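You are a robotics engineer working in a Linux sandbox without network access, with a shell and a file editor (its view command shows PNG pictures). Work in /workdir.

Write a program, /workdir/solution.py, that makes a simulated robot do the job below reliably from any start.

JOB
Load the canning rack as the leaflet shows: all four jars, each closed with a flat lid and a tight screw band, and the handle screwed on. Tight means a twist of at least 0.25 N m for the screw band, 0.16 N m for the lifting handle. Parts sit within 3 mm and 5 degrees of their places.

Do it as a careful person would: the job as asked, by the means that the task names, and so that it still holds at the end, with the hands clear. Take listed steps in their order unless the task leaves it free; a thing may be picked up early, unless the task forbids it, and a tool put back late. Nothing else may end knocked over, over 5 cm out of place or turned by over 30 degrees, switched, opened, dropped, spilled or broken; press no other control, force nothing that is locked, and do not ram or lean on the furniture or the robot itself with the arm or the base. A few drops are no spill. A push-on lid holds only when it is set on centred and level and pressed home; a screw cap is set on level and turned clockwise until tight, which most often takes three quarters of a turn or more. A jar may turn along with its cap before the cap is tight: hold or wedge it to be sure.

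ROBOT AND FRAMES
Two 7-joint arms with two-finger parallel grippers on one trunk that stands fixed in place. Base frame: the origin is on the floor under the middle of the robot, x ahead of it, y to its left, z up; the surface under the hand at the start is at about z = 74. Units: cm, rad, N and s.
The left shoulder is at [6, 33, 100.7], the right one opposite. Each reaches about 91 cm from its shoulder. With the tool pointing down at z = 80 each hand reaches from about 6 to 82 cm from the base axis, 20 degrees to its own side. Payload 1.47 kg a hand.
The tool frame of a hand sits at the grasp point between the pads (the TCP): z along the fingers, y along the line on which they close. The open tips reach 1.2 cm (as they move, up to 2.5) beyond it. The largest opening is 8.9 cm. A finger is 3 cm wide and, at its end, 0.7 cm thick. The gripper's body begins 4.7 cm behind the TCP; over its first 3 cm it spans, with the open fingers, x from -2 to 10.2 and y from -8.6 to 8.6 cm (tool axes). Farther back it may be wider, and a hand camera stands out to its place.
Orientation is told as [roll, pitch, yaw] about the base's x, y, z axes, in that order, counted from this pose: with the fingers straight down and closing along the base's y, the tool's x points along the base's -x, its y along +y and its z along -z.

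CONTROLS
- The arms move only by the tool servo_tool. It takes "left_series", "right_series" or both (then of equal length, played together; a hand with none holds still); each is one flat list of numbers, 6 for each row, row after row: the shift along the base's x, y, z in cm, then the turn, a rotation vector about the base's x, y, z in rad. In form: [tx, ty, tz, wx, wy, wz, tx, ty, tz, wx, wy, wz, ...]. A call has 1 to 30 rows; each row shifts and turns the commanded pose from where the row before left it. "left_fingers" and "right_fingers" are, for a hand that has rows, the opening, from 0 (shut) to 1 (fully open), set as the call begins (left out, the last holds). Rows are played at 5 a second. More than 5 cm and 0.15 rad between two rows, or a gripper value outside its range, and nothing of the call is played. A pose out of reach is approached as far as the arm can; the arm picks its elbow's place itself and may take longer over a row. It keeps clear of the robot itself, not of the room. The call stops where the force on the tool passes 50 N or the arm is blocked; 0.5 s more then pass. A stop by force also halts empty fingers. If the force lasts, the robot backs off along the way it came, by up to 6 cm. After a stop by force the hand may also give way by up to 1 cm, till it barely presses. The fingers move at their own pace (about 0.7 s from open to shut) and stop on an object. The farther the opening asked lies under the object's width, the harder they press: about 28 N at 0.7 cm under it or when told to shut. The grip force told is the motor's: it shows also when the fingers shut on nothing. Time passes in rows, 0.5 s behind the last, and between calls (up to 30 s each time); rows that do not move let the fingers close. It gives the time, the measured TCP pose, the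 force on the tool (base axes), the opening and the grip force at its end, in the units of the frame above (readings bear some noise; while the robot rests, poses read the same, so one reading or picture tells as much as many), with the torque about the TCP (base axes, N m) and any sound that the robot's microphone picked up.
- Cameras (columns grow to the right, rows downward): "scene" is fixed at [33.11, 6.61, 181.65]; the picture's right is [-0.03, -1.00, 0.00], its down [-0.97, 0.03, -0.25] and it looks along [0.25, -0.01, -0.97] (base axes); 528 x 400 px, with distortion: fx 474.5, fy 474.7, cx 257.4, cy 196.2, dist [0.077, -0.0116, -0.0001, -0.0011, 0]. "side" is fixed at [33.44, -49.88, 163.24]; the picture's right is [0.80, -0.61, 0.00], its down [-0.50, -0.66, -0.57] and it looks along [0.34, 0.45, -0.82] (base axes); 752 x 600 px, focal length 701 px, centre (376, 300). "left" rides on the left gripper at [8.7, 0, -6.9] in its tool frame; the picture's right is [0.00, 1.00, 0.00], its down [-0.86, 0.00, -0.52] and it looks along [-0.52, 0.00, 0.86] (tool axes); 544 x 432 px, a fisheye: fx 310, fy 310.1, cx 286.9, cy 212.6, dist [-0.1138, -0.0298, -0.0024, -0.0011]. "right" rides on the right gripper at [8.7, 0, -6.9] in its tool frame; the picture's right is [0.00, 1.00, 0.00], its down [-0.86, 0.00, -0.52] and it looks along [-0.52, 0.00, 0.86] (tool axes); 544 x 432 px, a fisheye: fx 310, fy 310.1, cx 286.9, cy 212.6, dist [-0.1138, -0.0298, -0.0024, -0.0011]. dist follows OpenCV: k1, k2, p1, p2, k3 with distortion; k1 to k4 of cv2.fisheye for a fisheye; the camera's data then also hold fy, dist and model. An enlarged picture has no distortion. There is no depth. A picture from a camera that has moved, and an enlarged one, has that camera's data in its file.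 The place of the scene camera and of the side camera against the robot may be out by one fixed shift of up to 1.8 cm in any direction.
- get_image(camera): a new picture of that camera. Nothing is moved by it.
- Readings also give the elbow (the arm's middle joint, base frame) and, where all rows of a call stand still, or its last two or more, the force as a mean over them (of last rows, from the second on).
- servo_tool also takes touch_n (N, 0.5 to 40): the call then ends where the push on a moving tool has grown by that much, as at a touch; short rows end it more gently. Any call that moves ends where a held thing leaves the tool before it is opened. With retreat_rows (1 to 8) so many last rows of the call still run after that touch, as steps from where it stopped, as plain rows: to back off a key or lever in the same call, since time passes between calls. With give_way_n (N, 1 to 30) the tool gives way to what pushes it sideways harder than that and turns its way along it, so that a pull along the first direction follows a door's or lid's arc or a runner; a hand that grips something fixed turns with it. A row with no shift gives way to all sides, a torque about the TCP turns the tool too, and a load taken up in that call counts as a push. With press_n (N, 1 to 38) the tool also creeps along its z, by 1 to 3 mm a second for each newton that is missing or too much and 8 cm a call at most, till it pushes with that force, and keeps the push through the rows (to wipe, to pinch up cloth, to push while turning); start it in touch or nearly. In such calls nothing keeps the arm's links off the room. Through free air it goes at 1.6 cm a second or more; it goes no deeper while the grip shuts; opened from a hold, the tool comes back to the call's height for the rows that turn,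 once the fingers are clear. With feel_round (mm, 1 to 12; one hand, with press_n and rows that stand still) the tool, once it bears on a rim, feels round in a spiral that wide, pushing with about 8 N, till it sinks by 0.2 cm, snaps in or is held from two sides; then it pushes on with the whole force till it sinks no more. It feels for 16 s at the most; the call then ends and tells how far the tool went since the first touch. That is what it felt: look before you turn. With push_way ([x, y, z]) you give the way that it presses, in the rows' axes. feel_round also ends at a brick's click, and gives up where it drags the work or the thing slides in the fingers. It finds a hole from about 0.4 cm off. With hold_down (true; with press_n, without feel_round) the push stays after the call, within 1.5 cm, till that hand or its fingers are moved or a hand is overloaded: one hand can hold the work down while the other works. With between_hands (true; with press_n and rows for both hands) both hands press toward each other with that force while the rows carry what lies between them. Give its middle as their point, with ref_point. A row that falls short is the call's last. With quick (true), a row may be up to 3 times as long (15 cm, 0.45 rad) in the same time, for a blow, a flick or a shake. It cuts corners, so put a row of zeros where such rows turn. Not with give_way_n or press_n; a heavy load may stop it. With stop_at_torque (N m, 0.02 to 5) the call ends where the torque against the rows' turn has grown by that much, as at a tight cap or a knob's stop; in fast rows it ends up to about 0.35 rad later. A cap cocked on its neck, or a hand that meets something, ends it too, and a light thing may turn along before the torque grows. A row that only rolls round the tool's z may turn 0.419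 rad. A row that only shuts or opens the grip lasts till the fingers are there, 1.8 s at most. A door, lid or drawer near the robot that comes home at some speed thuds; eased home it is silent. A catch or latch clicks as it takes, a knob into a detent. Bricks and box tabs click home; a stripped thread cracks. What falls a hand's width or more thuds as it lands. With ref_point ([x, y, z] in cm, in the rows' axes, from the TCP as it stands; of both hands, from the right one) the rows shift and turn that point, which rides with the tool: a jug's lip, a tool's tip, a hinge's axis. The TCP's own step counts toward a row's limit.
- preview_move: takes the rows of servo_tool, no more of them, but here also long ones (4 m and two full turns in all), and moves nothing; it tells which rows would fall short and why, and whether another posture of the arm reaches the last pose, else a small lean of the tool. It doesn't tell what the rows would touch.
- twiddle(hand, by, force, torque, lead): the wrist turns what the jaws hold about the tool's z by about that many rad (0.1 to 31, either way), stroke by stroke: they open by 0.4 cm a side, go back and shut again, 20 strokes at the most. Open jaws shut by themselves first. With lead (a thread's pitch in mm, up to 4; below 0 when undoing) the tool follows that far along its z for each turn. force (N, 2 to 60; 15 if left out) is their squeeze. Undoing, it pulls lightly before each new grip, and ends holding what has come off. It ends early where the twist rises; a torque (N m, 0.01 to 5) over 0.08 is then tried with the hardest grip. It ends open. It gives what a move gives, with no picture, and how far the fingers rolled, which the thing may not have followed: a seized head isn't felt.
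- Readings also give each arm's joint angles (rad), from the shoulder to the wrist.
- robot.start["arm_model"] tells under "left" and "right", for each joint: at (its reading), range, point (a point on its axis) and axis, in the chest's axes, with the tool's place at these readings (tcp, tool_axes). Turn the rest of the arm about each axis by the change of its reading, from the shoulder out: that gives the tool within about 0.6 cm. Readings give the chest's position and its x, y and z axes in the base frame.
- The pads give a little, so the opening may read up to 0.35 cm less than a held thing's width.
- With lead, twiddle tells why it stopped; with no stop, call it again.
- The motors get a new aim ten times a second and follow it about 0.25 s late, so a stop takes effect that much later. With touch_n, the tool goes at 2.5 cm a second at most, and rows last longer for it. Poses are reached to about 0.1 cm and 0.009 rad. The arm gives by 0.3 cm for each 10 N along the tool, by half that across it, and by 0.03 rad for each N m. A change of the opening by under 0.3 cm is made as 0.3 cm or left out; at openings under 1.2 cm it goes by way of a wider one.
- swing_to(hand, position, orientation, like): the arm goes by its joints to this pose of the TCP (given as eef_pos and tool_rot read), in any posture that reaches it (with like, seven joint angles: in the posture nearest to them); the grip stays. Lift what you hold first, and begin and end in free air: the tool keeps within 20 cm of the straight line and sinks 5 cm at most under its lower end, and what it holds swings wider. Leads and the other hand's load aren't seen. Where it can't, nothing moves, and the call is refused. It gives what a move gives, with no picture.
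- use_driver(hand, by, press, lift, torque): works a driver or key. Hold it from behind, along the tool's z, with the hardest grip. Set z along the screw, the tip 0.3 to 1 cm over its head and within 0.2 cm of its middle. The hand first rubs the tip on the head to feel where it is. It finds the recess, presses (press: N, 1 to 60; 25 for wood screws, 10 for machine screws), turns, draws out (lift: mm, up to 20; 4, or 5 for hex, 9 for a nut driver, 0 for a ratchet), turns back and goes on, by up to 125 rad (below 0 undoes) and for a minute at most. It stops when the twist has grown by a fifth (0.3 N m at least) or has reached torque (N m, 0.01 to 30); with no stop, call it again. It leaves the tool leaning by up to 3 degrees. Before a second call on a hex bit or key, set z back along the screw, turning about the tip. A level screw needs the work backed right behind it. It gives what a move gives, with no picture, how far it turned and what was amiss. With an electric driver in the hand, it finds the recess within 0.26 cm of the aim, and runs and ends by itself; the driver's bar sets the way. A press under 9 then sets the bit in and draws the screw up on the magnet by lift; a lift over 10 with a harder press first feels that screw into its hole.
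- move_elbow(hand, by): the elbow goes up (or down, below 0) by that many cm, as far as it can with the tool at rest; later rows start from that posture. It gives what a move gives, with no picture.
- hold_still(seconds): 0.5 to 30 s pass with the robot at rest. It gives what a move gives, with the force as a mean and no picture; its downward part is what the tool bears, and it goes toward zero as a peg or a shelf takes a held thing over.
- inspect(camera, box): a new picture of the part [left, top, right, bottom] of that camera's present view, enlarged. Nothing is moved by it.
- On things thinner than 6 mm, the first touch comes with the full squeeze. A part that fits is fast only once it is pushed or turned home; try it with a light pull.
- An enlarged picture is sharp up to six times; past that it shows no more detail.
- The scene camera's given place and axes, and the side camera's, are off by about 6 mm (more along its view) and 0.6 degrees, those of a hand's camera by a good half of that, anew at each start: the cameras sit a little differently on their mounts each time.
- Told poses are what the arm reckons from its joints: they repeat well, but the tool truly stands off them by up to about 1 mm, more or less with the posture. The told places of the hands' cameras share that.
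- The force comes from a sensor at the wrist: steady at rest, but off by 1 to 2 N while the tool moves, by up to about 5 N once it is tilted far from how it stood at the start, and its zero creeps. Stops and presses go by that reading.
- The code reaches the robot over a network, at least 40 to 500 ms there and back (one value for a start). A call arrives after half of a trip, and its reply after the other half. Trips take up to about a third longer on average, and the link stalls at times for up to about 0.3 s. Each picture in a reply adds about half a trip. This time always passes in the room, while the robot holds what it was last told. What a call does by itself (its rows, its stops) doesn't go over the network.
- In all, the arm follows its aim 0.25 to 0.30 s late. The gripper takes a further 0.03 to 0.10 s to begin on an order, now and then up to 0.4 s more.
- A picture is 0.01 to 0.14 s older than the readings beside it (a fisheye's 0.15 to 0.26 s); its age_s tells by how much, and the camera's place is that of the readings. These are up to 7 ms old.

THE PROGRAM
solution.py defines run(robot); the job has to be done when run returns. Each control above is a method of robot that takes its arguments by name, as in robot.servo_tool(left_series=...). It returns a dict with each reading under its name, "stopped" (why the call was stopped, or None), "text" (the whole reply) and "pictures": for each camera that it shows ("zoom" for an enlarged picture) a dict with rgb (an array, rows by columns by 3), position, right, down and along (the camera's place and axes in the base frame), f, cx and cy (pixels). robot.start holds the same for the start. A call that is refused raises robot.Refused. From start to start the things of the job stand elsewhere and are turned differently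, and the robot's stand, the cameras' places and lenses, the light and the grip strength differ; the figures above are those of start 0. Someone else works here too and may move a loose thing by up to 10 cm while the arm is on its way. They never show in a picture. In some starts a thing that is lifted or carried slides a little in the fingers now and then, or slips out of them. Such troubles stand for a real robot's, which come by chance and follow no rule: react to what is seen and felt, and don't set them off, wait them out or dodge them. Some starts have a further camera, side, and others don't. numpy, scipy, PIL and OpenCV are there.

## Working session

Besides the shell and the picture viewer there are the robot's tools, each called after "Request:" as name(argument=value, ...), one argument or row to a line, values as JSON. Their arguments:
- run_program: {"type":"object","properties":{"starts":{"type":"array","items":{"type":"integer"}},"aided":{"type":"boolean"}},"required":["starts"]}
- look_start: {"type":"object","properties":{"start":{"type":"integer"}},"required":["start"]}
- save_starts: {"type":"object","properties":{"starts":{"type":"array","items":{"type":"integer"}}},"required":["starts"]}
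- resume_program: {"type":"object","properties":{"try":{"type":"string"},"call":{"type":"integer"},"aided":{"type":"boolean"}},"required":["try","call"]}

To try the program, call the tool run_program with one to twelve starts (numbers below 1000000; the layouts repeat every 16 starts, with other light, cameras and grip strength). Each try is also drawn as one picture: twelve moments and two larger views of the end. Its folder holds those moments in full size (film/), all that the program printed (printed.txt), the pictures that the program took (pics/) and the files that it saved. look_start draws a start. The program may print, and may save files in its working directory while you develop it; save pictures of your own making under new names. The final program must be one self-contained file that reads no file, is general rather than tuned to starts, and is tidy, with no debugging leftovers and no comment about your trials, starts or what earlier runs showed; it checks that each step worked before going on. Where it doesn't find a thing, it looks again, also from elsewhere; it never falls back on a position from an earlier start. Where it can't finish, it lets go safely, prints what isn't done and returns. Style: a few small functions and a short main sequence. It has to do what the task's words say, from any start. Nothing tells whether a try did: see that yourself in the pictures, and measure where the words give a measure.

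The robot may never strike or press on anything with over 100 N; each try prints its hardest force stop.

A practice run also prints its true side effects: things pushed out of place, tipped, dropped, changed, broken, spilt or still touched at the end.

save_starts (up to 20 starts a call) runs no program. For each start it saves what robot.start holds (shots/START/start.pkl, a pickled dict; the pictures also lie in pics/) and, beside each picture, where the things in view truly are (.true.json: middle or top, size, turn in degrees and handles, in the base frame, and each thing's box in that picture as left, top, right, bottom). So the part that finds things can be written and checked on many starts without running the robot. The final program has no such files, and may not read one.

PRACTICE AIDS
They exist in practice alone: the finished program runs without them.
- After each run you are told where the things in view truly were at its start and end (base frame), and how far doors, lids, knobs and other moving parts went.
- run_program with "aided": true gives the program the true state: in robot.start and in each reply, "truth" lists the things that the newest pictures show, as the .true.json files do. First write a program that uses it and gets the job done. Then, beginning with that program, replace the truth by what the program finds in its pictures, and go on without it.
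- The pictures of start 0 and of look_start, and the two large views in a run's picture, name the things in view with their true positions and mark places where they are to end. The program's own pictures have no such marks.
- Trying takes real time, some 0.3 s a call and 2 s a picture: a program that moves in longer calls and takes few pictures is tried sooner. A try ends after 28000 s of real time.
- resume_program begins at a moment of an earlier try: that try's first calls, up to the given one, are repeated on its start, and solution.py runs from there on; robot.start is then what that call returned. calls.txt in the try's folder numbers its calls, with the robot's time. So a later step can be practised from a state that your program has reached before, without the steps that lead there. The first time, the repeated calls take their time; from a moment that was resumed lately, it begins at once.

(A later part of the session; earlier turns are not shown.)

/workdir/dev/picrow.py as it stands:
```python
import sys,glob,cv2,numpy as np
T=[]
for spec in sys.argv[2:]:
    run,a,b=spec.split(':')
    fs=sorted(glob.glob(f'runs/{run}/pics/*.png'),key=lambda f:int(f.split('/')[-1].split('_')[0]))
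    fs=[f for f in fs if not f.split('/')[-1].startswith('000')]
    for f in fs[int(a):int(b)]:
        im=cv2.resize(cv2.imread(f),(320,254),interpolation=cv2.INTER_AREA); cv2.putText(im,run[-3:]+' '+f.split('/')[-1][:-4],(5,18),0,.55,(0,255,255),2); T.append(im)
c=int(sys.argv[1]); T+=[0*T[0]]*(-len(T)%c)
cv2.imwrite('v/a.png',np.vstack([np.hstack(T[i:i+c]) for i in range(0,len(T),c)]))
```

View /workdir/v/a.png

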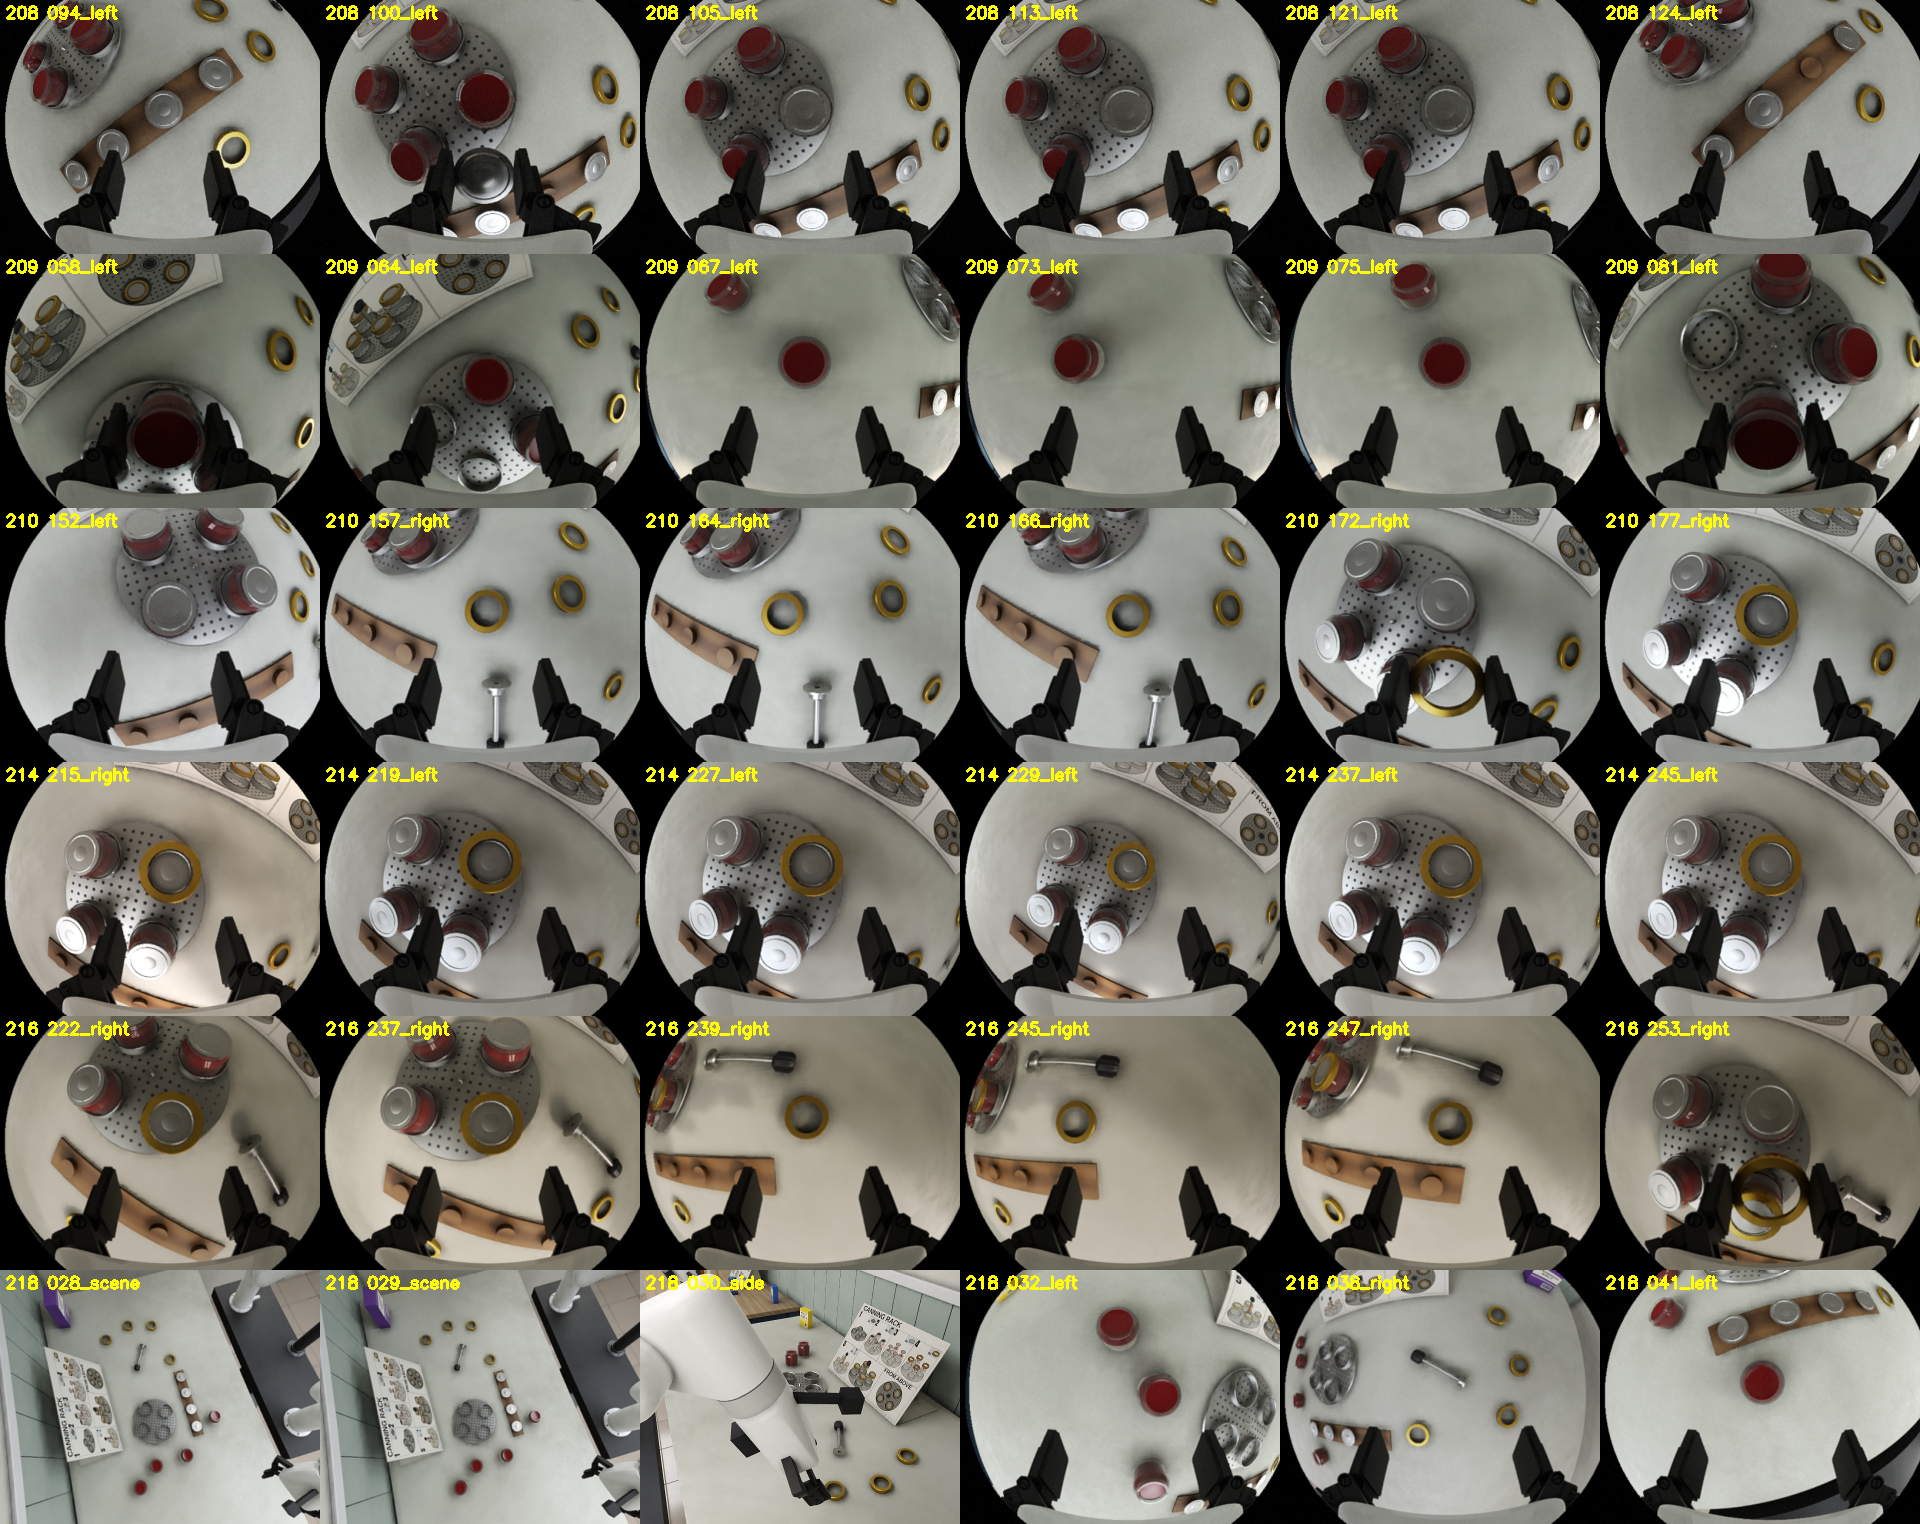

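Request:
run_program(
  starts=[220,221,222,223,51004,73117,90462,128847,350021,604918,777001,912346],
)

```text
start 220: the program ran to its end; ended at 842 s after 467 calls; force stops 0; side effects: none; picture: runs/049_start220/film.png
truly, at the start (base frame, cm): canning rack middle [70.5, -3.9, 75.4], turned -66.0 degrees; canning jar middle [46.6, 21.2, 77.3], turned 105.0 degrees; flat lid middle [52.0, 12.0, 76.2], turned -90.0 degrees; canning jar middle [61.0, 38.2, 77.3], turned -53.0 degrees; flat lid middle [52.0, 4.0, 76.2], turned -90.0 degrees; canning jar middle [74.1, 41.6, 77.3], turned 11.0 degrees; flat lid middle [52.0, -4.0, 76.2], turned -90.0 degrees; canning jar middle [59.6, 17.4, 77.3], turned -103.0 degrees; flat lid middle [52.0, -12.0, 76.2], turned -90.0 degrees; screw band middle [43.8, -1.4, 74.7], turned -79.0 degrees; screw band middle [81.5, -28.9, 74.7], turned -8.0 degrees; screw band middle [81.3, -38.7, 74.7], turned 54.0 degrees; screw band middle [56.4, -44.3, 74.7], turned 167.0 degrees; lifting handle middle [63.4, -30.3, 75.7], turned -116.0 degrees; lid stand middle [52.0, 0.0, 75.0], turned -90.0 degrees
truly, at the end (base frame, cm): canning rack middle [72.2, -3.8, 75.4], turned -83.0 degrees; canning jar middle [77.4, -7.9, 78.2], turned -1.0 degrees; flat lid middle [76.3, 1.4, 81.5], turned 92.0 degrees; canning jar middle [66.9, 0.2, 78.2], turned -156.0 degrees; flat lid middle [67.0, 0.2, 81.5], turned -161.0 degrees; canning jar middle [76.2, 1.5, 78.2], turned 162.0 degrees; flat lid middle [77.5, -7.9, 81.5], turned -179.0 degrees; canning jar middle [68.1, -9.0, 78.2], turned 175.0 degrees; flat lid middle [68.2, -8.9, 81.5], turned -154.0 degrees; screw band middle [66.9, 0.2, 81.2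], turned 114.0 degrees; screw band middle [68.1, -9.0, 81.2], turned -147.0 degrees; screw band middle [77.4, -7.9, 81.2], turned -93.0 degrees; screw band middle [76.2, 1.5, 81.2], turned -55.0 degrees; lifting handle middle [63.4, -30.3, 75.7], turned -116.0 degrees
Not done: the screw band could not be gripped on its thread. Not yet on the rack: 1 x lifting handle.

start 221: the program ran to its end; ended at 1032 s after 505 calls; force stops 0; side effects: none; picture: runs/049_start221/film.png
truly, at the start (base frame, cm): canning rack middle [74.3, -11.8, 75.4], turned 72.0 degrees; canning jar middle [59.9, 27.7, 77.3], turned -69.0 degrees; flat lid middle [57.2, 2.3, 76.2], turned -90.0 degrees; canning jar middle [70.7, 19.5, 77.3], turned 40.0 degrees; flat lid middle [57.3, -5.7, 76.2], turned -90.0 degrees; canning jar middle [80.3, 13.0, 77.3], turned -13.0 degrees; flat lid middle [57.3, -13.7, 76.2], turned -90.0 degrees; canning jar middle [44.9, 8.5, 77.3], turned 59.0 degrees; flat lid middle [57.3, -21.7, 76.2], turned -90.0 degrees; screw band middle [50.0, -16.0, 74.7], turned 95.0 degrees; screw band middle [75.9, -36.3, 74.7], turned 23.0 degrees; screw band middle [61.9, -50.0, 74.7], turned -151.0 degrees; screw band middle [87.7, -35.9, 74.7], turned 77.0 degrees; lifting handle middle [54.1, -36.7, 75.7], turned -76.0 degrees; lid stand middle [57.3, -9.7, 75.0], turned -90.0 degrees
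truly, at the end (base frame, cm): canning rack middle [74.2, -11.9, 75.4], turned 73.0 degrees; canning jar middle [71.0, -6.1, 78.2], turned -135.0 degrees; flat lid middle [71.1, -6.0, 81.5], turned -125.0 degrees; canning jar middle [80.1, -8.7, 78.2], turned 1.0 degrees; flat lid middle [80.1, -8.6, 81.5], turned -120.0 degrees; canning jar middle [77.5, -17.8, 78.2], turned -90.0 degrees; flat lid middle [68.5, -15.0, 81.5], turned -140.0 degrees; canning jar middle [68.5, -15.1, 78.2], turned -5.0 degrees; flat lid middle [77.5, -17.8, 81.5], turned 144.0 degrees; screw band middle [68.5, -15.1, 81.2], turned -41.0 degrees; screw band middle [77.5, -17.8, 81.2], turned -168.0 degrees; screw band middle [71.0, -6.1, 81.2], turned 116.0 degrees; screw band middle [80.1, -8.7, 81.2], turned -20.0 degrees; lifting handle middle [74.2, -11.9, 81.6], turned -166.0 degrees

start 222: the program ran to its end; ended at 989 s after 473 calls; force stops 0; side effects: none; picture: runs/049_start222/film.png
truly, at the start (base frame, cm): canning rack middle [67.3, 3.4, 75.4], turned -88.0 degrees; canning jar middle [80.1, 25.0, 77.3], turned -8.0 degrees; flat lid middle [43.9, 20.4, 76.2], turned -73.0 degrees; canning jar middle [61.6, 20.5, 77.3], turned -173.0 degrees; flat lid middle [46.2, 12.8, 76.2], turned -73.0 degrees; canning jar middle [71.4, 23.5, 77.3], turned 103.0 degrees; flat lid middle [48.5, 5.1, 76.2], turned -73.0 degrees; canning jar middle [68.8, 36.1, 77.3], turned 70.0 degrees; flat lid middle [50.8, -2.6, 76.2], turned -73.0 degrees; screw band middle [49.3, -29.1, 74.7], turned 52.0 degrees; screw band middle [77.6, -12.3, 74.7], turned 68.0 degrees; screw band middle [84.2, -23.2, 74.7], turned 118.0 degrees; screw band middle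 [61.7, -27.6, 74.7], turned 160.0 degrees; lifting handle middle [64.8, -17.8, 75.7], turned -170.0 degrees; lid stand middle [47.4, 8.9, 75.0], turned -73.0 degrees
truly, at the end (base frame, cm): canning rack middle [68.0, 3.2, 75.4], turned -91.0 degrees; canning jar middle [63.3, 7.8, 78.2], turned -76.0 degrees; flat lid middle [72.8, 7.8, 81.5], turned -153.0 degrees; canning jar middle [63.2, -1.4, 78.2], turned 127.0 degrees; flat lid middle [63.3, 7.8, 81.5], turned -121.0 degrees; canning jar middle [72.7, -1.6, 78.2], turned -31.0 degrees; flat lid middle [72.8, -1.6, 81.5], turned 145.0 degrees; canning jar middle [72.7, 7.9, 78.2], turned -30.0 degrees; flat lid middle [63.2, -1.3, 81.5], turned -137.0 degrees; screw band middle [72.7, 7.9, 81.2], turned -87.0 degrees; screw band middle [63.2, -1.4, 81.2], turned -58.0 degrees; screw band middle [72.7, -1.6, 81.2], turned -75.0 degrees; screw band middle [63.3, 7.8, 81.2], turned 42.0 degrees; lifting handle middle [68.0, 3.2, 81.6], turned -135.0 degrees

start 223: the program ran to its end; ended at 696 s after 395 calls; force stops 0; side effects: none; picture: runs/049_start223/film.png
truly, at the start (base frame, cm): canning rack middle [72.9, 7.9, 75.4], turned 98.0 degrees; canning jar middle [77.0, 36.7, 77.3], turned 71.0 degrees; flat lid middle [53.8, 27.5, 76.2], turned -84.0 degrees; canning jar middle [64.7, 25.3, 77.3], turned -90.0 degrees; flat lid middle [54.6, 19.5, 76.2], turned -84.0 degrees; canning jar middle [60.1, 40.0, 77.3], turned 85.0 degrees; flat lid middle [55.4, 11.5, 76.2], turned -84.0 degrees; canning jar middle [43.0, 22.9, 77.3], turned 108.0 degrees; flat lid middle [56.1, 3.6, 76.2], turned -84.0 degrees; screw band middle [40.6, 9.6, 74.7], turned 61.0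 degrees; screw band middle [69.7, -33.0, 74.7], turned -35.0 degrees; screw band middle [60.5, -9.0, 74.7], turned -180.0 degrees; screw band middle [85.9, -21.3, 74.7], turned -18.0 degrees; lifting handle middle [46.3, -8.4, 75.7], turned -25.0 degrees; lid stand middle [55.0, 15.5, 75.0], turned -84.0 degrees
truly, at the end (base frame, cm): canning rack middle [73.1, 8.2, 75.4], turned 95.0 degrees; canning jar middle [77.4, 13.3, 78.2], turned -95.0 degrees; flat lid middle [68.0, 12.2, 81.5], turned -109.0 degrees; canning jar middle [78.1, 4.0, 78.2], turned -115.0 degrees; flat lid middle [77.4, 13.3, 81.5], turned 118.0 degrees; canning jar middle [68.0, 12.3, 78.2], turned 49.0 degrees; flat lid middle [69.0, 3.0, 81.5], turned -122.0 degrees; canning jar middle [68.9, 3.0, 78.2], turned 59.0 degrees; flat lid middle [78.2, 4.0, 81.5], turned -90.0 degrees; screw band middle [71.8, 17.1, 75.6], turned 80.0 degrees; screw band middle [77.4, 13.3, 81.2], turned 112.0 degrees; screw band middle [78.1, 4.0, 81.2], turned 88.0 degrees; screw band middle [68.9, 3.0, 81.2], turned -134.0 degrees; lifting handle middle [46.3, -8.4, 75.7], turned -25.0 degrees
Not done: no screw band was found. Not yet on the rack: 1 x screw band, 1 x lifting handle.

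start 51004: the program ran to its end; ended at 1178 s after 596 calls; force stops 0; side effects: none; picture: runs/049_start51004/film.png
truly, at the start (base frame, cm): canning rack middle [70.5, -3.9, 75.4], turned -66.0 degrees; canning jar middle [46.6, 21.2, 77.3], turned 105.0 degrees; flat lid middle [52.0, 12.0, 76.2], turned -90.0 degrees; canning jar middle [61.0, 38.2, 77.3], turned -53.0 degrees; flat lid middle [52.0, 4.0, 76.2], turned -90.0 degrees; canning jar middle [74.1, 41.6, 77.3], turned 11.0 degrees; flat lid middle [52.0, -4.0, 76.2], turned -90.0 degrees; canning jar middle [59.6, 17.4, 77.3], turned -103.0 degrees; flat lid middle [52.0, -12.0, 76.2], turned -90.0 degrees; screw band middle [43.8, -1.4, 74.7], turned -79.0 degrees; screw band middle [81.5, -28.9, 74.7], turned -8.0 degrees; screw band middle [81.3, -38.7, 74.7], turned 54.0 degrees; screw band middle [56.4, -44.3, 74.7], turned 167.0 degrees; lifting handle middle [63.4, -30.3, 75.7], turned -116.0 degrees; lid stand middle [52.0, 0.0, 75.0], turned -90.0 degrees
truly, at the end (base frame, cm): canning rack middle [72.2, -2.6, 75.4], turned -82.0 degrees; canning jar middle [77.5, -6.6, 78.2], turned -24.0 degrees; flat lid middle [76.1, 2.6, 81.5], turned 51.0 degrees; canning jar middle [66.9, 1.3, 78.2], turned -141.0 degrees; flat lid middle [67.0, 1.3, 81.5], turned -150.0 degrees; canning jar middle [76.1, 2.7, 78.2], turned 121.0 degrees; flat lid middle [77.6, -6.5, 81.5], turned 158.0 degrees; canning jar middle [68.2, -7.9, 78.2], turned 178.0 degrees; flat lid middle [68.3, -7.8, 81.5], turned -152.0 degrees; screw band middle [66.9, 1.3, 81.2], turned 155.0 degrees; screw band middle [68.2, -7.9, 81.2], turned -146.0 degrees; screw band middle [77.5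, -6.6, 81.2], turned -116.0 degrees; screw band middle [76.1, 2.7, 81.2], turned -99.0 degrees; lifting handle middle [72.2, -2.6, 81.6], turned -164.0 degrees

start 73117: the program ran to its end; ended at 1128 s after 596 calls; force stops 0; side effects: none; picture: runs/049_start73117/film.png
truly, at the start (base frame, cm): canning rack middle [74.3, -11.8, 75.4], turned 72.0 degrees; canning jar middle [59.9, 27.7, 77.3], turned -69.0 degrees; flat lid middle [57.2, 2.3, 76.2], turned -90.0 degrees; canning jar middle [70.7, 19.5, 77.3], turned 40.0 degrees; flat lid middle [57.3, -5.7, 76.2], turned -90.0 degrees; canning jar middle [80.3, 13.0, 77.3], turned -13.0 degrees; flat lid middle [57.3, -13.7, 76.2], turned -90.0 degrees; canning jar middle [44.9, 8.5, 77.3], turned 59.0 degrees; flat lid middle [57.3, -21.7, 76.2], turned -90.0 degrees; screw band middle [50.0, -16.0, 74.7], turned 95.0 degrees; screw band middle [75.9, -36.3, 74.7], turned 23.0 degrees; screw band middle [61.9, -50.0, 74.7], turned -151.0 degrees; screw band middle [87.7, -36.0, 74.7], turned 77.0 degrees; lifting handle middle [54.1, -36.7, 75.7], turned -76.0 degrees; lid stand middle [57.3, -9.7, 75.0], turned -90.0 degrees
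truly, at the end (base frame, cm): canning rack middle [77.1, -11.3, 75.4], turned 62.0 degrees; canning jar middle [75.1, -4.9, 78.2], turned 145.0 degrees; flat lid middle [83.4, -9.4, 81.5], turned 145.0 degrees; canning jar middle [83.4, -9.4, 78.2], turned -88.0 degrees; flat lid middle [70.8, -13.2, 81.5], turned -149.0 degrees; canning jar middle [78.9, -17.6, 78.2], turned -172.0 degrees; flat lid middle [78.9, -17.6, 81.5], turned 123.0 degrees; canning jar middle [70.7, -13.2, 78.2], turned -12.0 degrees; flat lid middle [75.1, -5.0, 81.5], turned 160.0 degrees; screw band middle [70.7, -13.2, 81.2], turned -42.0 degrees; screw band middle [78.9, -17.6, 81.2], turned 176.0 degrees; screw band middle [75.1, -4.9, 81.2], turned 30.0 degrees; screw band middle [83.4, -9.4, 81.2], turned -110.0 degrees; lifting handle middle [77.1, -11.3, 81.6], turned -175.0 degrees

start 90462: the program ran to its end; ended at 1032 s after 461 calls; force stops 0; side effects: none; picture: runs/049_start90462/film.png
truly, at the start (base frame, cm): canning rack middle [67.3, 3.4, 75.4], turned -88.0 degrees; canning jar middle [80.1, 25.0, 77.3], turned -8.0 degrees; flat lid middle [43.9, 20.4, 76.2], turned -73.0 degrees; canning jar middle [61.6, 20.5, 77.3], turned -173.0 degrees; flat lid middle [46.2, 12.8, 76.2], turned -73.0 degrees; canning jar middle [71.4, 23.5, 77.3], turned 103.0 degrees; flat lid middle [48.5, 5.1, 76.2], turned -73.0 degrees; canning jar middle [68.8, 36.1, 77.3], turned 70.0 degrees; flat lid middle [50.8, -2.6, 76.2], turned -73.0 degrees; screw band middle [49.3, -29.1, 74.7], turned 52.0 degrees; screw band middle [77.6, -12.3, 74.7], turned 68.0 degrees; screw band middle [84.2, -23.2, 74.7], turned 118.0 degrees; screw band middle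 [61.7, -27.6, 74.7], turned 160.0 degrees; lifting handle middle [64.8, -17.8, 75.7], turned -170.0 degrees; lid stand middle [47.4, 8.9, 75.0], turned -73.0 degrees
truly, at the end (base frame, cm): canning rack middle [67.4, 3.5, 75.4], turned -90.0 degrees; canning jar middle [62.6, 8.1, 78.2], turned -79.0 degrees; flat lid middle [72.1, 8.2, 81.5], turned -129.0 degrees; canning jar middle [62.8, -1.3, 78.2], turned 102.0 degrees; flat lid middle [62.6, 8.2, 81.5], turned -125.0 degrees; canning jar middle [72.2, -1.2, 78.2], turned -32.0 degrees; flat lid middle [72.3, -1.2, 81.5], turned 147.0 degrees; canning jar middle [72.1, 8.2, 78.2], turned -6.0 degrees; flat lid middle [62.9, -1.2, 81.5], turned -130.0 degrees; screw band middle [72.1, 8.2, 81.2], turned -70.0 degrees; screw band middle [62.8, -1.3, 81.2], turned -52.0 degrees; screw band middle [72.2, -1.2, 81.2], turned -78.0 degrees; screw band middle [62.6, 8.1, 81.2], turned 35.0 degrees; lifting handle middle [67.4, 3.5, 81.6], turned -134.0 degrees

start 128847: the program ran to its end; ended at 1148 s after 525 calls; force stops 0; side effects: none; picture: runs/049_start128847/film.png
truly, at the start (base frame, cm): canning rack middle [72.9, 7.9, 75.4], turned 98.0 degrees; canning jar middle [77.0, 36.7, 77.3], turned 71.0 degrees; flat lid middle [53.8, 27.5, 76.2], turned -84.0 degrees; canning jar middle [64.7, 25.3, 77.3], turned -90.0 degrees; flat lid middle [54.6, 19.5, 76.2], turned -84.0 degrees; canning jar middle [60.1, 40.0, 77.3], turned 85.0 degrees; flat lid middle [55.4, 11.5, 76.2], turned -84.0 degrees; canning jar middle [43.0, 22.9, 77.3], turned 108.0 degrees; flat lid middle [56.1, 3.6, 76.2], turned -84.0 degrees; screw band middle [40.6, 9.6, 74.7], turned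 61.0 degrees; screw band middle [69.7, -33.0, 74.7], turned -35.0 degrees; screw band middle [60.5, -9.0, 74.7], turned -180.0 degrees; screw band middle [85.9, -21.3, 74.7], turned -18.0 degrees; lifting handle middle [46.3, -8.4, 75.7], turned -25.0 degrees; lid stand middle [55.0, 15.5, 75.0], turned -84.0 degrees
truly, at the end (base frame, cm): canning rack middle [73.2, 8.2, 75.4], turned 96.0 degrees; canning jar middle [77.3, 13.4, 78.2], turned -113.0 degrees; flat lid middle [68.1, 12.3, 81.5], turned -137.0 degrees; canning jar middle [78.3, 4.0, 78.2], turned -162.0 degrees; flat lid middle [77.4, 13.3, 81.5], turned 122.0 degrees; canning jar middle [68.0, 12.3, 78.2], turned 20.0 degrees; flat lid middle [69.1, 3.0, 81.5], turned -106.0 degrees; canning jar middle [69.1, 3.0, 78.2], turned 64.0 degrees; flat lid middle [78.4, 4.0, 81.5], turned -135.0 degrees; screw band middle [69.1, 3.0, 81.2], turned -61.0 degrees; screw band middle [68.0, 12.3, 81.2], turned -135.0 degrees; screw band middle [78.3, 4.0, 81.2], turned 41.0 degrees; screw band middle [77.3, 13.4, 81.2], turned 102.0 degrees; lifting handle middle [73.2, 8.2, 81.6], turned -114.0 degrees

start 350021: the program ran to its end; ended at 355 s after 217 calls; force stops 0; side effects: none; picture: runs/049_start350021/film.png
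truly, at the start (base frame, cm): canning rack middle [70.4, -6.7, 75.4], turned -2.0 degrees; canning jar middle [60.3, 16.3, 77.3], turned 67.0 degrees; flat lid middle [49.9, 6.7, 76.2], turned -90.0 degrees; canning jar middle [65.0, 29.3, 77.3], turned 100.0 degrees; flat lid middle [50.0, -1.3, 76.2], turned -90.0 degrees; canning jar middle [39.3, -5.8, 77.3], turned 139.0 degrees; flat lid middle [50.0, -9.3, 76.2], turned -90.0 degrees; canning jar middle [75.1, 17.2, 77.3], turned -9.0 degrees; flat lid middle [50.0, -17.3, 76.2], turned -90.0 degrees; screw band middle [55.8, -36.1, 74.7], turned 65.0 degrees; screw band middle [66.3, -31.4, 74.7], turned -62.0 degrees; screw band middle [79.4, -28.9, 74.7], turned 76.0 degrees; screw band middle [55.2, -27.1, 74.7], turned 150.0 degrees; lifting handle middle [80.4, -44.7, 75.7], turned 102.0 degrees; lid stand middle [50.0, -5.3, 75.0], turned -90.0 degrees
truly, at the end (base frame, cm): canning rack middle [70.4, -6.7, 75.4], turned -2.0 degrees; canning jar middle [75.3, -2.0, 78.2], turned 48.0 degrees; flat lid middle [75.2, -2.0, 81.5], turned -108.0 degrees; canning jar middle [65.9, -1.9, 78.2], turned 73.0 degrees; flat lid middle [65.7, -11.2, 81.5], turned -104.0 degrees; canning jar middle [65.7, -11.2, 78.2], turned 132.0 degrees; flat lid middle [47.2, -11.9, 74.7], turned -101.0 degrees; canning jar middle [75.0, -11.5, 78.2], turned -29.0 degrees; flat lid middle [75.1, -11.4, 81.5], turned -94.0 degrees; screw band middle [55.8, -36.1, 74.7], turned 65.0 degrees; screw band middle [66.3, -31.4, 74.7], turned -62.0 degrees; screw band middle [79.4, -28.9, 74.7], turned 76.0 degrees; screw band middle [55.2, -27.1, 74.7], turned 150.0 degrees; lifting handle middle [80.4, -44.7, 75.7],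 turned 102.0 degrees
Not done: a flat lid could not be put in its place. Not yet on the rack: 1 x flat lid, 4 x screw band, 1 x lifting handle.

start 604918: the program ran to its end; ended at 1089 s after 545 calls; force stops 0; side effects: none; picture: runs/049_start604918/film.png
truly, at the start (base frame, cm): canning rack middle [68.7, 4.6, 75.4], turned 12.0 degrees; canning jar middle [44.0, 3.6, 77.3], turned 152.0 degrees; flat lid middle [52.0, 12.0, 76.2], turned -90.0 degrees; canning jar middle [69.6, 28.2, 77.3], turned -75.0 degrees; flat lid middle [52.0, 4.0, 76.2], turned -90.0 degrees; canning jar middle [84.3, 28.5, 77.3], turned 62.0 degrees; flat lid middle [52.0, -4.0, 76.2], turned -90.0 degrees; canning jar middle [59.9, 25.1, 77.3], turned -123.0 degrees; flat lid middle [52.0, -12.0, 76.2], turned -90.0 degrees; screw band middle [69.9, -23.5, 74.7], turned 162.0 degrees; screw band middle [61.6, -39.7, 74.7], turned -120.0 degrees; screw band middle [68.8, -12.1, 74.7], turned -89.0 degrees; screw band middle [85.3, -34.2, 74.7], turned 178.0 degrees; lifting handle middle [79.8, -41.6, 75.7], turned -9.0 degrees; lid stand middle [52.0, 0.0, 75.0], turned -90.0 degrees
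truly, at the end (base frame, cm): canning rack middle [70.0, 3.9, 75.4], turned 10.0 degrees; canning jar middle [66.1, -1.5, 78.2], turned 114.0 degrees; flat lid middle [73.8, 9.3, 81.5], turned -128.0 degrees; canning jar middle [75.5, 0.1, 78.2], turned -137.0 degrees; flat lid middle [75.6, 0.1, 81.5], turned -115.0 degrees; canning jar middle [64.5, 7.6, 78.2], turned -23.0 degrees; flat lid middle [66.1, -1.5, 81.5], turned -117.0 degrees; canning jar middle [73.8, 9.4, 78.2], turned -176.0 degrees; flat lid middle [64.4, 7.6, 81.5], turned -134.0 degrees; screw band middle [66.1, -1.5, 81.2], turned 63.0 degrees; screw band middle [64.5, 7.6, 81.2], turned 119.0 degrees; screw band middle [75.5, 0.1, 81.2], turned 140.0 degrees; screw band middle [73.8, 9.4, 81.2], turned 72.0 degrees; lifting handle middle [70.0, 3.9, 81.6], turned -128.0 degrees

start 777001: the program ran to its end; ended at 1046 s after 507 calls; force stops 0; side effects: none; picture: runs/049_start777001/film.png
truly, at the start (base frame, cm): canning rack middle [69.5, -3.9, 75.4], turned -173.0 degrees; canning jar middle [71.9, 32.4, 77.3], turned 129.0 degrees; flat lid middle [52.9, 10.0, 76.2], turned -90.0 degrees; canning jar middle [82.8, 23.0, 77.3], turned 154.0 degrees; flat lid middle [52.9, 2.0, 76.2], turned -90.0 degrees; canning jar middle [71.6, 20.7, 77.3], turned 118.0 degrees; flat lid middle [52.8, -6.0, 76.2], turned -90.0 degrees; canning jar middle [56.5, 26.9, 77.3], turned 93.0 degrees; flat lid middle [52.8, -14.0, 76.2], turned -90.0 degrees; screw band middle [38.2, -12.6, 74.7], turned -7.0 degrees; screw band middle [61.5, -48.0, 74.7], turned -166.0 degrees; screw band middle [89.3, -34.7, 74.7], turned -29.0 degrees; screw band middle [69.1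, -36.2, 74.7], turned -32.0 degrees; lifting handle middle [78.6, -25.0, 75.7], turned -15.0 degrees; lid stand middle [52.9, -2.0, 75.0], turned -90.0 degrees
truly, at the end (base frame, cm): canning rack middle [70.3, -3.7, 75.4], turned -177.0 degrees; canning jar middle [74.6, 1.3, 78.2], turned 80.0 degrees; flat lid middle [74.7, 1.4, 81.5], turned -114.0 degrees; canning jar middle [75.3, -8.1, 78.2], turned 19.0 degrees; flat lid middle [65.2, 0.8, 81.5], turned -140.0 degrees; canning jar middle [65.9, -8.6, 78.2], turned 63.0 degrees; flat lid middle [65.9, -8.5, 81.5], turned -129.0 degrees; canning jar middle [65.3, 0.7, 78.2], turned 17.0 degrees; flat lid middle [75.4, -8.1, 81.5], turned 152.0 degrees; screw band middle [74.6, 1.3, 81.2], turned -97.0 degrees; screw band middle [65.3, 0.7, 81.2], turned 90.0 degrees; screw band middle [75.3, -8.1, 81.2], turned 144.0 degrees; screw band middle [65.9, -8.6, 81.2], turned -134.0 degrees; lifting handle middle [70.3, -3.7, 81.6], turned -136.0 degrees

start 912346: the program ran to its end; ended at 982 s after 468 calls; force stops 0; side effects: none; picture: runs/049_start912346/film.png
truly, at the start (base frame, cm): canning rack middle [69.5, 13.6, 75.4], turned 157.0 degrees; canning jar middle [42.9, 20.3, 77.3], turned 97.0 degrees; flat lid middle [51.6, 21.7, 76.2], turned -91.0 degrees; canning jar middle [74.3, 32.1, 77.3], turned 110.0 degrees; flat lid middle [51.4, 13.7, 76.2], turned -91.0 degrees; canning jar middle [60.4, 32.0, 77.3], turned 83.0 degrees; flat lid middle [51.3, 5.7, 76.2], turned -91.0 degrees; canning jar middle [82.9, 37.9, 77.3], turned 20.0 degrees; flat lid middle [51.1, -2.2, 76.2], turned -91.0 degrees; screw band middle [81.8, -32.5, 74.7], turned 28.0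 degrees; screw band middle [52.9, -13.1, 74.7], turned -4.0 degrees; screw band middle [68.9, -37.2, 74.7], turned 100.0 degrees; screw band middle [56.8, -33.8, 74.7], turned -83.0 degrees; lifting handle middle [67.8, -17.9, 75.7], turned 59.0 degrees; lid stand middle [51.4, 9.7, 75.0], turned -91.0 degrees
truly, at the end (base frame, cm): canning rack middle [69.5, 14.0, 75.4], turned 154.0 degrees; canning jar middle [67.3, 20.3, 78.2], turned 49.0 degrees; flat lid middle [75.7, 16.3, 81.5], turned -130.0 degrees; canning jar middle [71.7, 7.8, 78.2], turned 58.0 degrees; flat lid middle [63.4, 11.9, 81.5], turned -110.0 degrees; canning jar middle [63.3, 11.8, 78.2], turned 31.0 degrees; flat lid middle [71.8, 7.9, 81.5], turned -110.0 degrees; canning jar middle [75.7, 16.2, 78.2], turned -35.0 degrees; flat lid middle [67.4, 20.3, 81.5], turned -125.0 degrees; screw band middle [75.7, 16.2, 81.2], turned -73.0 degrees; screw band middle [71.7, 7.8, 81.2], turned -110.0 degrees; screw band middle [67.3, 20.3, 81.2], turned 11.0 degrees; screw band middle [63.3, 11.8, 81.2], turned -175.0 degrees; lifting handle middle [69.5, 14.0, 81.6], turned -109.0 degrees
```

```bash
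cd /workdir; for s in 220 223 350021 51004 73117; do d=runs/049_start$s; echo "$s $(awk '{c=($4=="servo_tool")?".":($4=="get_image")?"g":"W"; printf "%s",c}' $d/calls.txt)"; ls $d/pics/*.png | grep -v /000_ | wc -l; done; python3 dev/picrow.py 5 049_start220:-15:200
```

```text
220 WWg.g.g.g.W.g.g.g.Wggg.g....g.....g.g....g....g.W.g....g....g.g....g....g.W.g....g....g.g....g....g.g....g....g.W.g....g....g.W.g....g....g.g......g......g........g............g.g....g....g.g......g......g......g........g...................g.................g.g....g....g.g......g......g........g.................g.g....g....g.W.g......g......g......g........g.................g......g......g......g......g........g...................g..........g..........g.........W
77
223 WWg.g.g.g.W.g.g.g.Wggg.g....g....g.g....g....g.g....g....g.g....g....g.g....g....g.g....g....g.g....g....g.g....g....g.g....g....g.g......g......g......g......g........g............g.W.g....g....g.W.g......g......g........g..........g.g....g.........g...g.W.g....g....g.g.W.g......g......g......g........g...................g...................g.........g.Wgg.g.g.gW.g.gW.g.gWgg.g.g.gW.g.gW.g.gW
86
350021 WWg.g.g.g.W.g.g.g.Wggg.g....g....g.W.g.g.g....g....g.g....g....g.W.g....g.....g.W.g......g.g.g....g....g.g....g....g.g....g....g.Wg.g.....g.....g.....g.....g.....g.....g.....g.....g.....g.....g.....g.....g.....g.....W
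51
51004 WWg.g.g.g.W.g.g.g.Wggg.g....g....g.g....g....g.W.g....g....g.g....g....g.W.g....g....g.g....g....g.g....g....g.W.g....g....g.W.g....g....g.g......g......g........g.............g.g....g....g.g......g......g......g........g...................g...................g................g.W.g....g....g.g......g......g........g..............g.W.g....g....g.W.g......g......g......g........g.................g......g......g......g........g...................g..................g.Wg.gW..........g.g....g....g.g......g......g......g......g......g......g......g......g......g......g......g........g.........g.W
96
73117 WWg.g.g.g.W.g.g.g.Wggg.g.......W.g....g.....g.g....g.....g.g....g.....g.W.g....g....g.W.g....g....g.g....g....g.g....g....g.g....g....g.g....g....g.g......g......g......g........g.............g.g....g....g.g......g......g........g.........g.g.....g.g....g....g.g......g......g......g......g......g........g.................g......g......g......g......g......g........g...................g.................g.g....g....g.g......g......g......g........g................g.Wg.gW.........g.g....g....g.g......g......g......g......g......g......g......g......g......g......g......g........g..........g.W
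102
```

View /workdir/v/a.png

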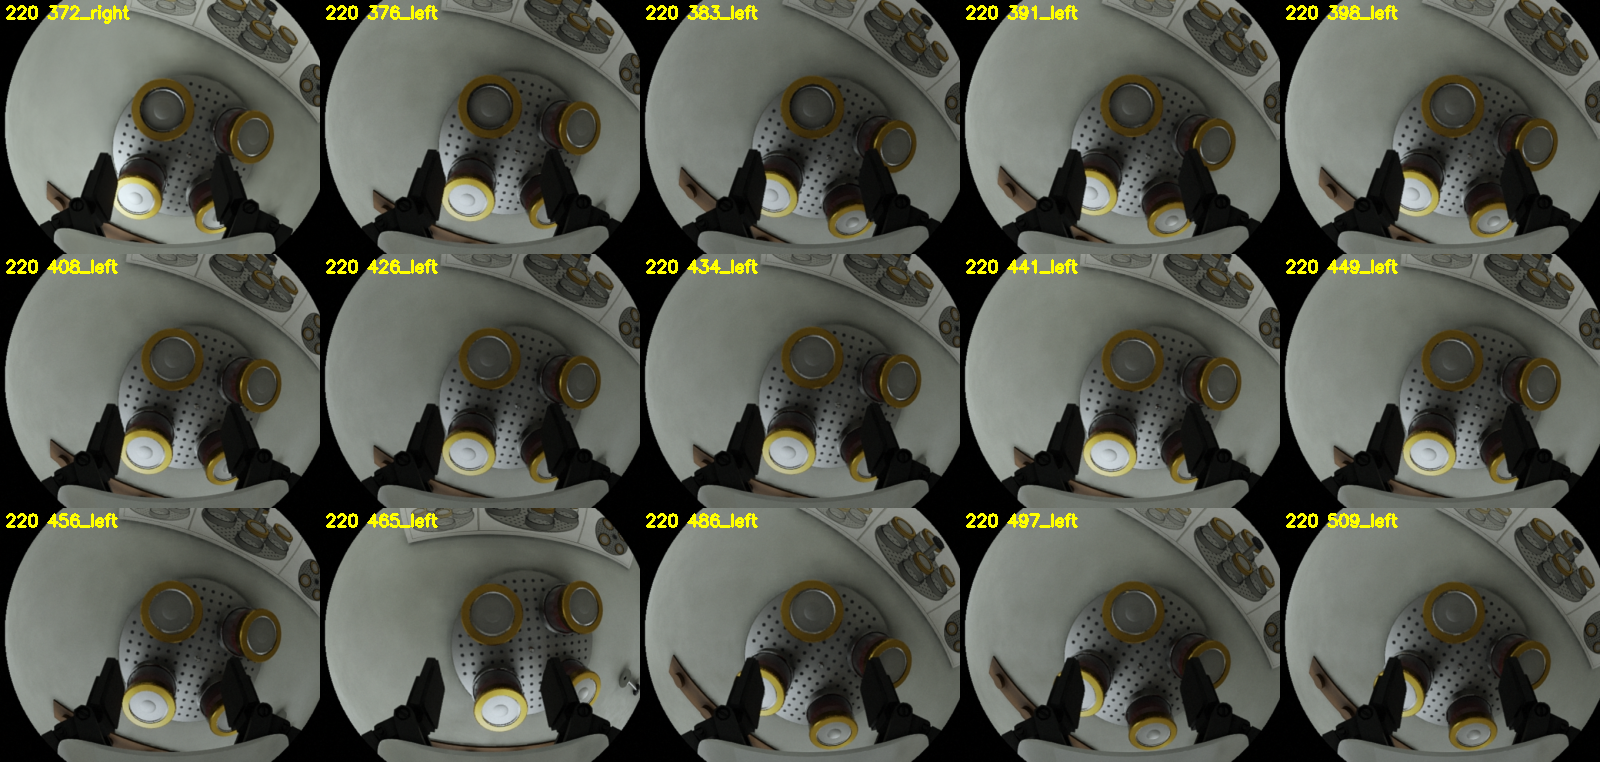

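```bash
cd /workdir; python3 dev/picrow.py 5 049_start223:54:64 049_start350021:21:26 049_start350021:34:39; cat dev/resume.py; echo ------; cat dev/resume2.py
```

```text
# usage: resume.py run call 'body source'  -> solution.py for resume_program
import sys,pickle,numpy as np,re
run,call,body=sys.argv[1],int(sys.argv[2]),sys.argv[3]
L=[p for p in pickle.load(open(f'runs/{run}/log.pkl','rb')) if p['n']<=call]
m={}
for p in L:
    if p['mount']: m[p['cam']]=list(map(float,p['mount'][0]))
S=pickle.load(open('shots/0/start.pkl','rb'))
am={k:{'point':np.array(v['point']).tolist()} for k,v in S['arm_model'].items() if k in('left','right')}
exec(open('dev/pre.py').read())
yaw=None
for p in L:
    if p['mount'] and np.any(p['mount'][0]):
        g=hole_grid(vw(p),p['rack'])
        if g is not None:
            yaw=(0 if yaw is None else yaw); yaw+=(g[1]-yaw+np.pi/4)%(np.pi/2)-np.pi/4
            if p['n']>40: break
src=open('dev/main.py').read()+open('dev/wrap.py').read()+f'''
def body(job):
    for h in job.hands: h.mount=np.array({m}[h.name]); h.parked=h.p[2]>100
    job.rack=np.array({list(map(float,L[-1]['rack']))}); job.yaw={yaw}
{body}
class R2:
    def __init__(s,r):
        s.r=r; s.Refused=r.Refused; s.start=dict(r.hold_still(seconds=0.5)); s.start['arm_model']={am}; s.start['pictures']={{'scene':0}}
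    def __getattr__(s,n): return getattr(s.r,n)
def run(robot): session(R2(robot),body)
'''
open('solution.py','w').write(src)
------
# usage: resume2.py run call extra.py 'body'
import sys,subprocess
subprocess.run([sys.executable,'dev/resume.py',sys.argv[1],sys.argv[2],sys.argv[4]],check=True)
open('solution.py','a').write(open(sys.argv[3]).read())
```

View /workdir/v/a.png

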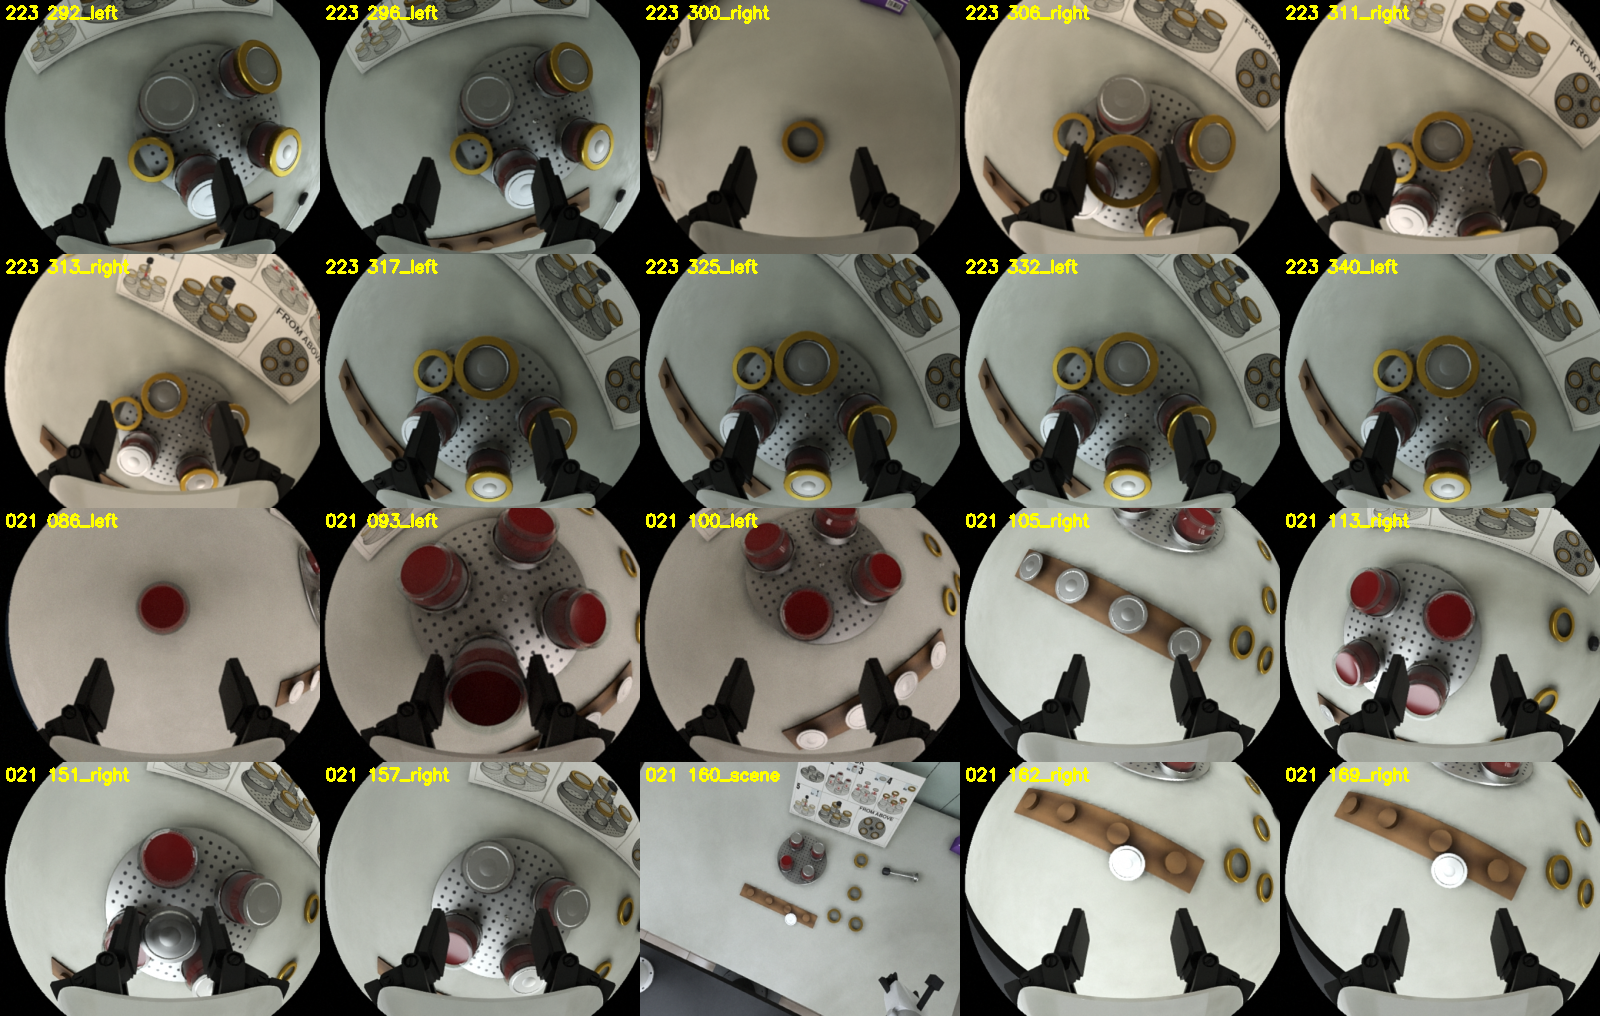

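```bash
cd /workdir; python3 dev/picrow.py 4 049_start223:51:55 049_start350021:24:28; awk '$1>=252 && $1<=272' runs/049_start223/calls.txt | tr '\n' ';'; echo; awk '$1>=90 && $1<=104' runs/049_start350021/calls.txt | tr '\n' ';'
```

```text
252 445.6 s servo_tool;253 446.6 s servo_tool;254 447.6 s servo_tool;255 447.7 s get_image;256 449.7 s servo_tool;257 453.9 s swing_to;258 456.8 s servo_tool;259 456.9 s get_image;260 458.5 s servo_tool;261 460.3 s servo_tool;262 462.0 s servo_tool;263 467.0 s servo_tool;264 467.0 s get_image;265 468.8 s servo_tool;266 471.9 s servo_tool;267 473.7 s servo_tool;268 474.9 s servo_tool;269 475.0 s get_image;270 476.6 s servo_tool;271 476.6 s get_image;272 478.4 s servo_tool;
90 160.6 s get_image;91 162.3 s servo_tool;92 162.5 s get_image;93 165.2 s servo_tool;94 165.4 s get_image;95 167.3 s servo_tool;96 169.0 s servo_tool;97 170.5 s servo_tool;98 173.6 s servo_tool;99 173.8 s get_image;100 175.6 s servo_tool;101 177.9 s servo_tool;102 179.8 s servo_tool;103 181.3 s servo_tool;104 181.5 s get_image;
```

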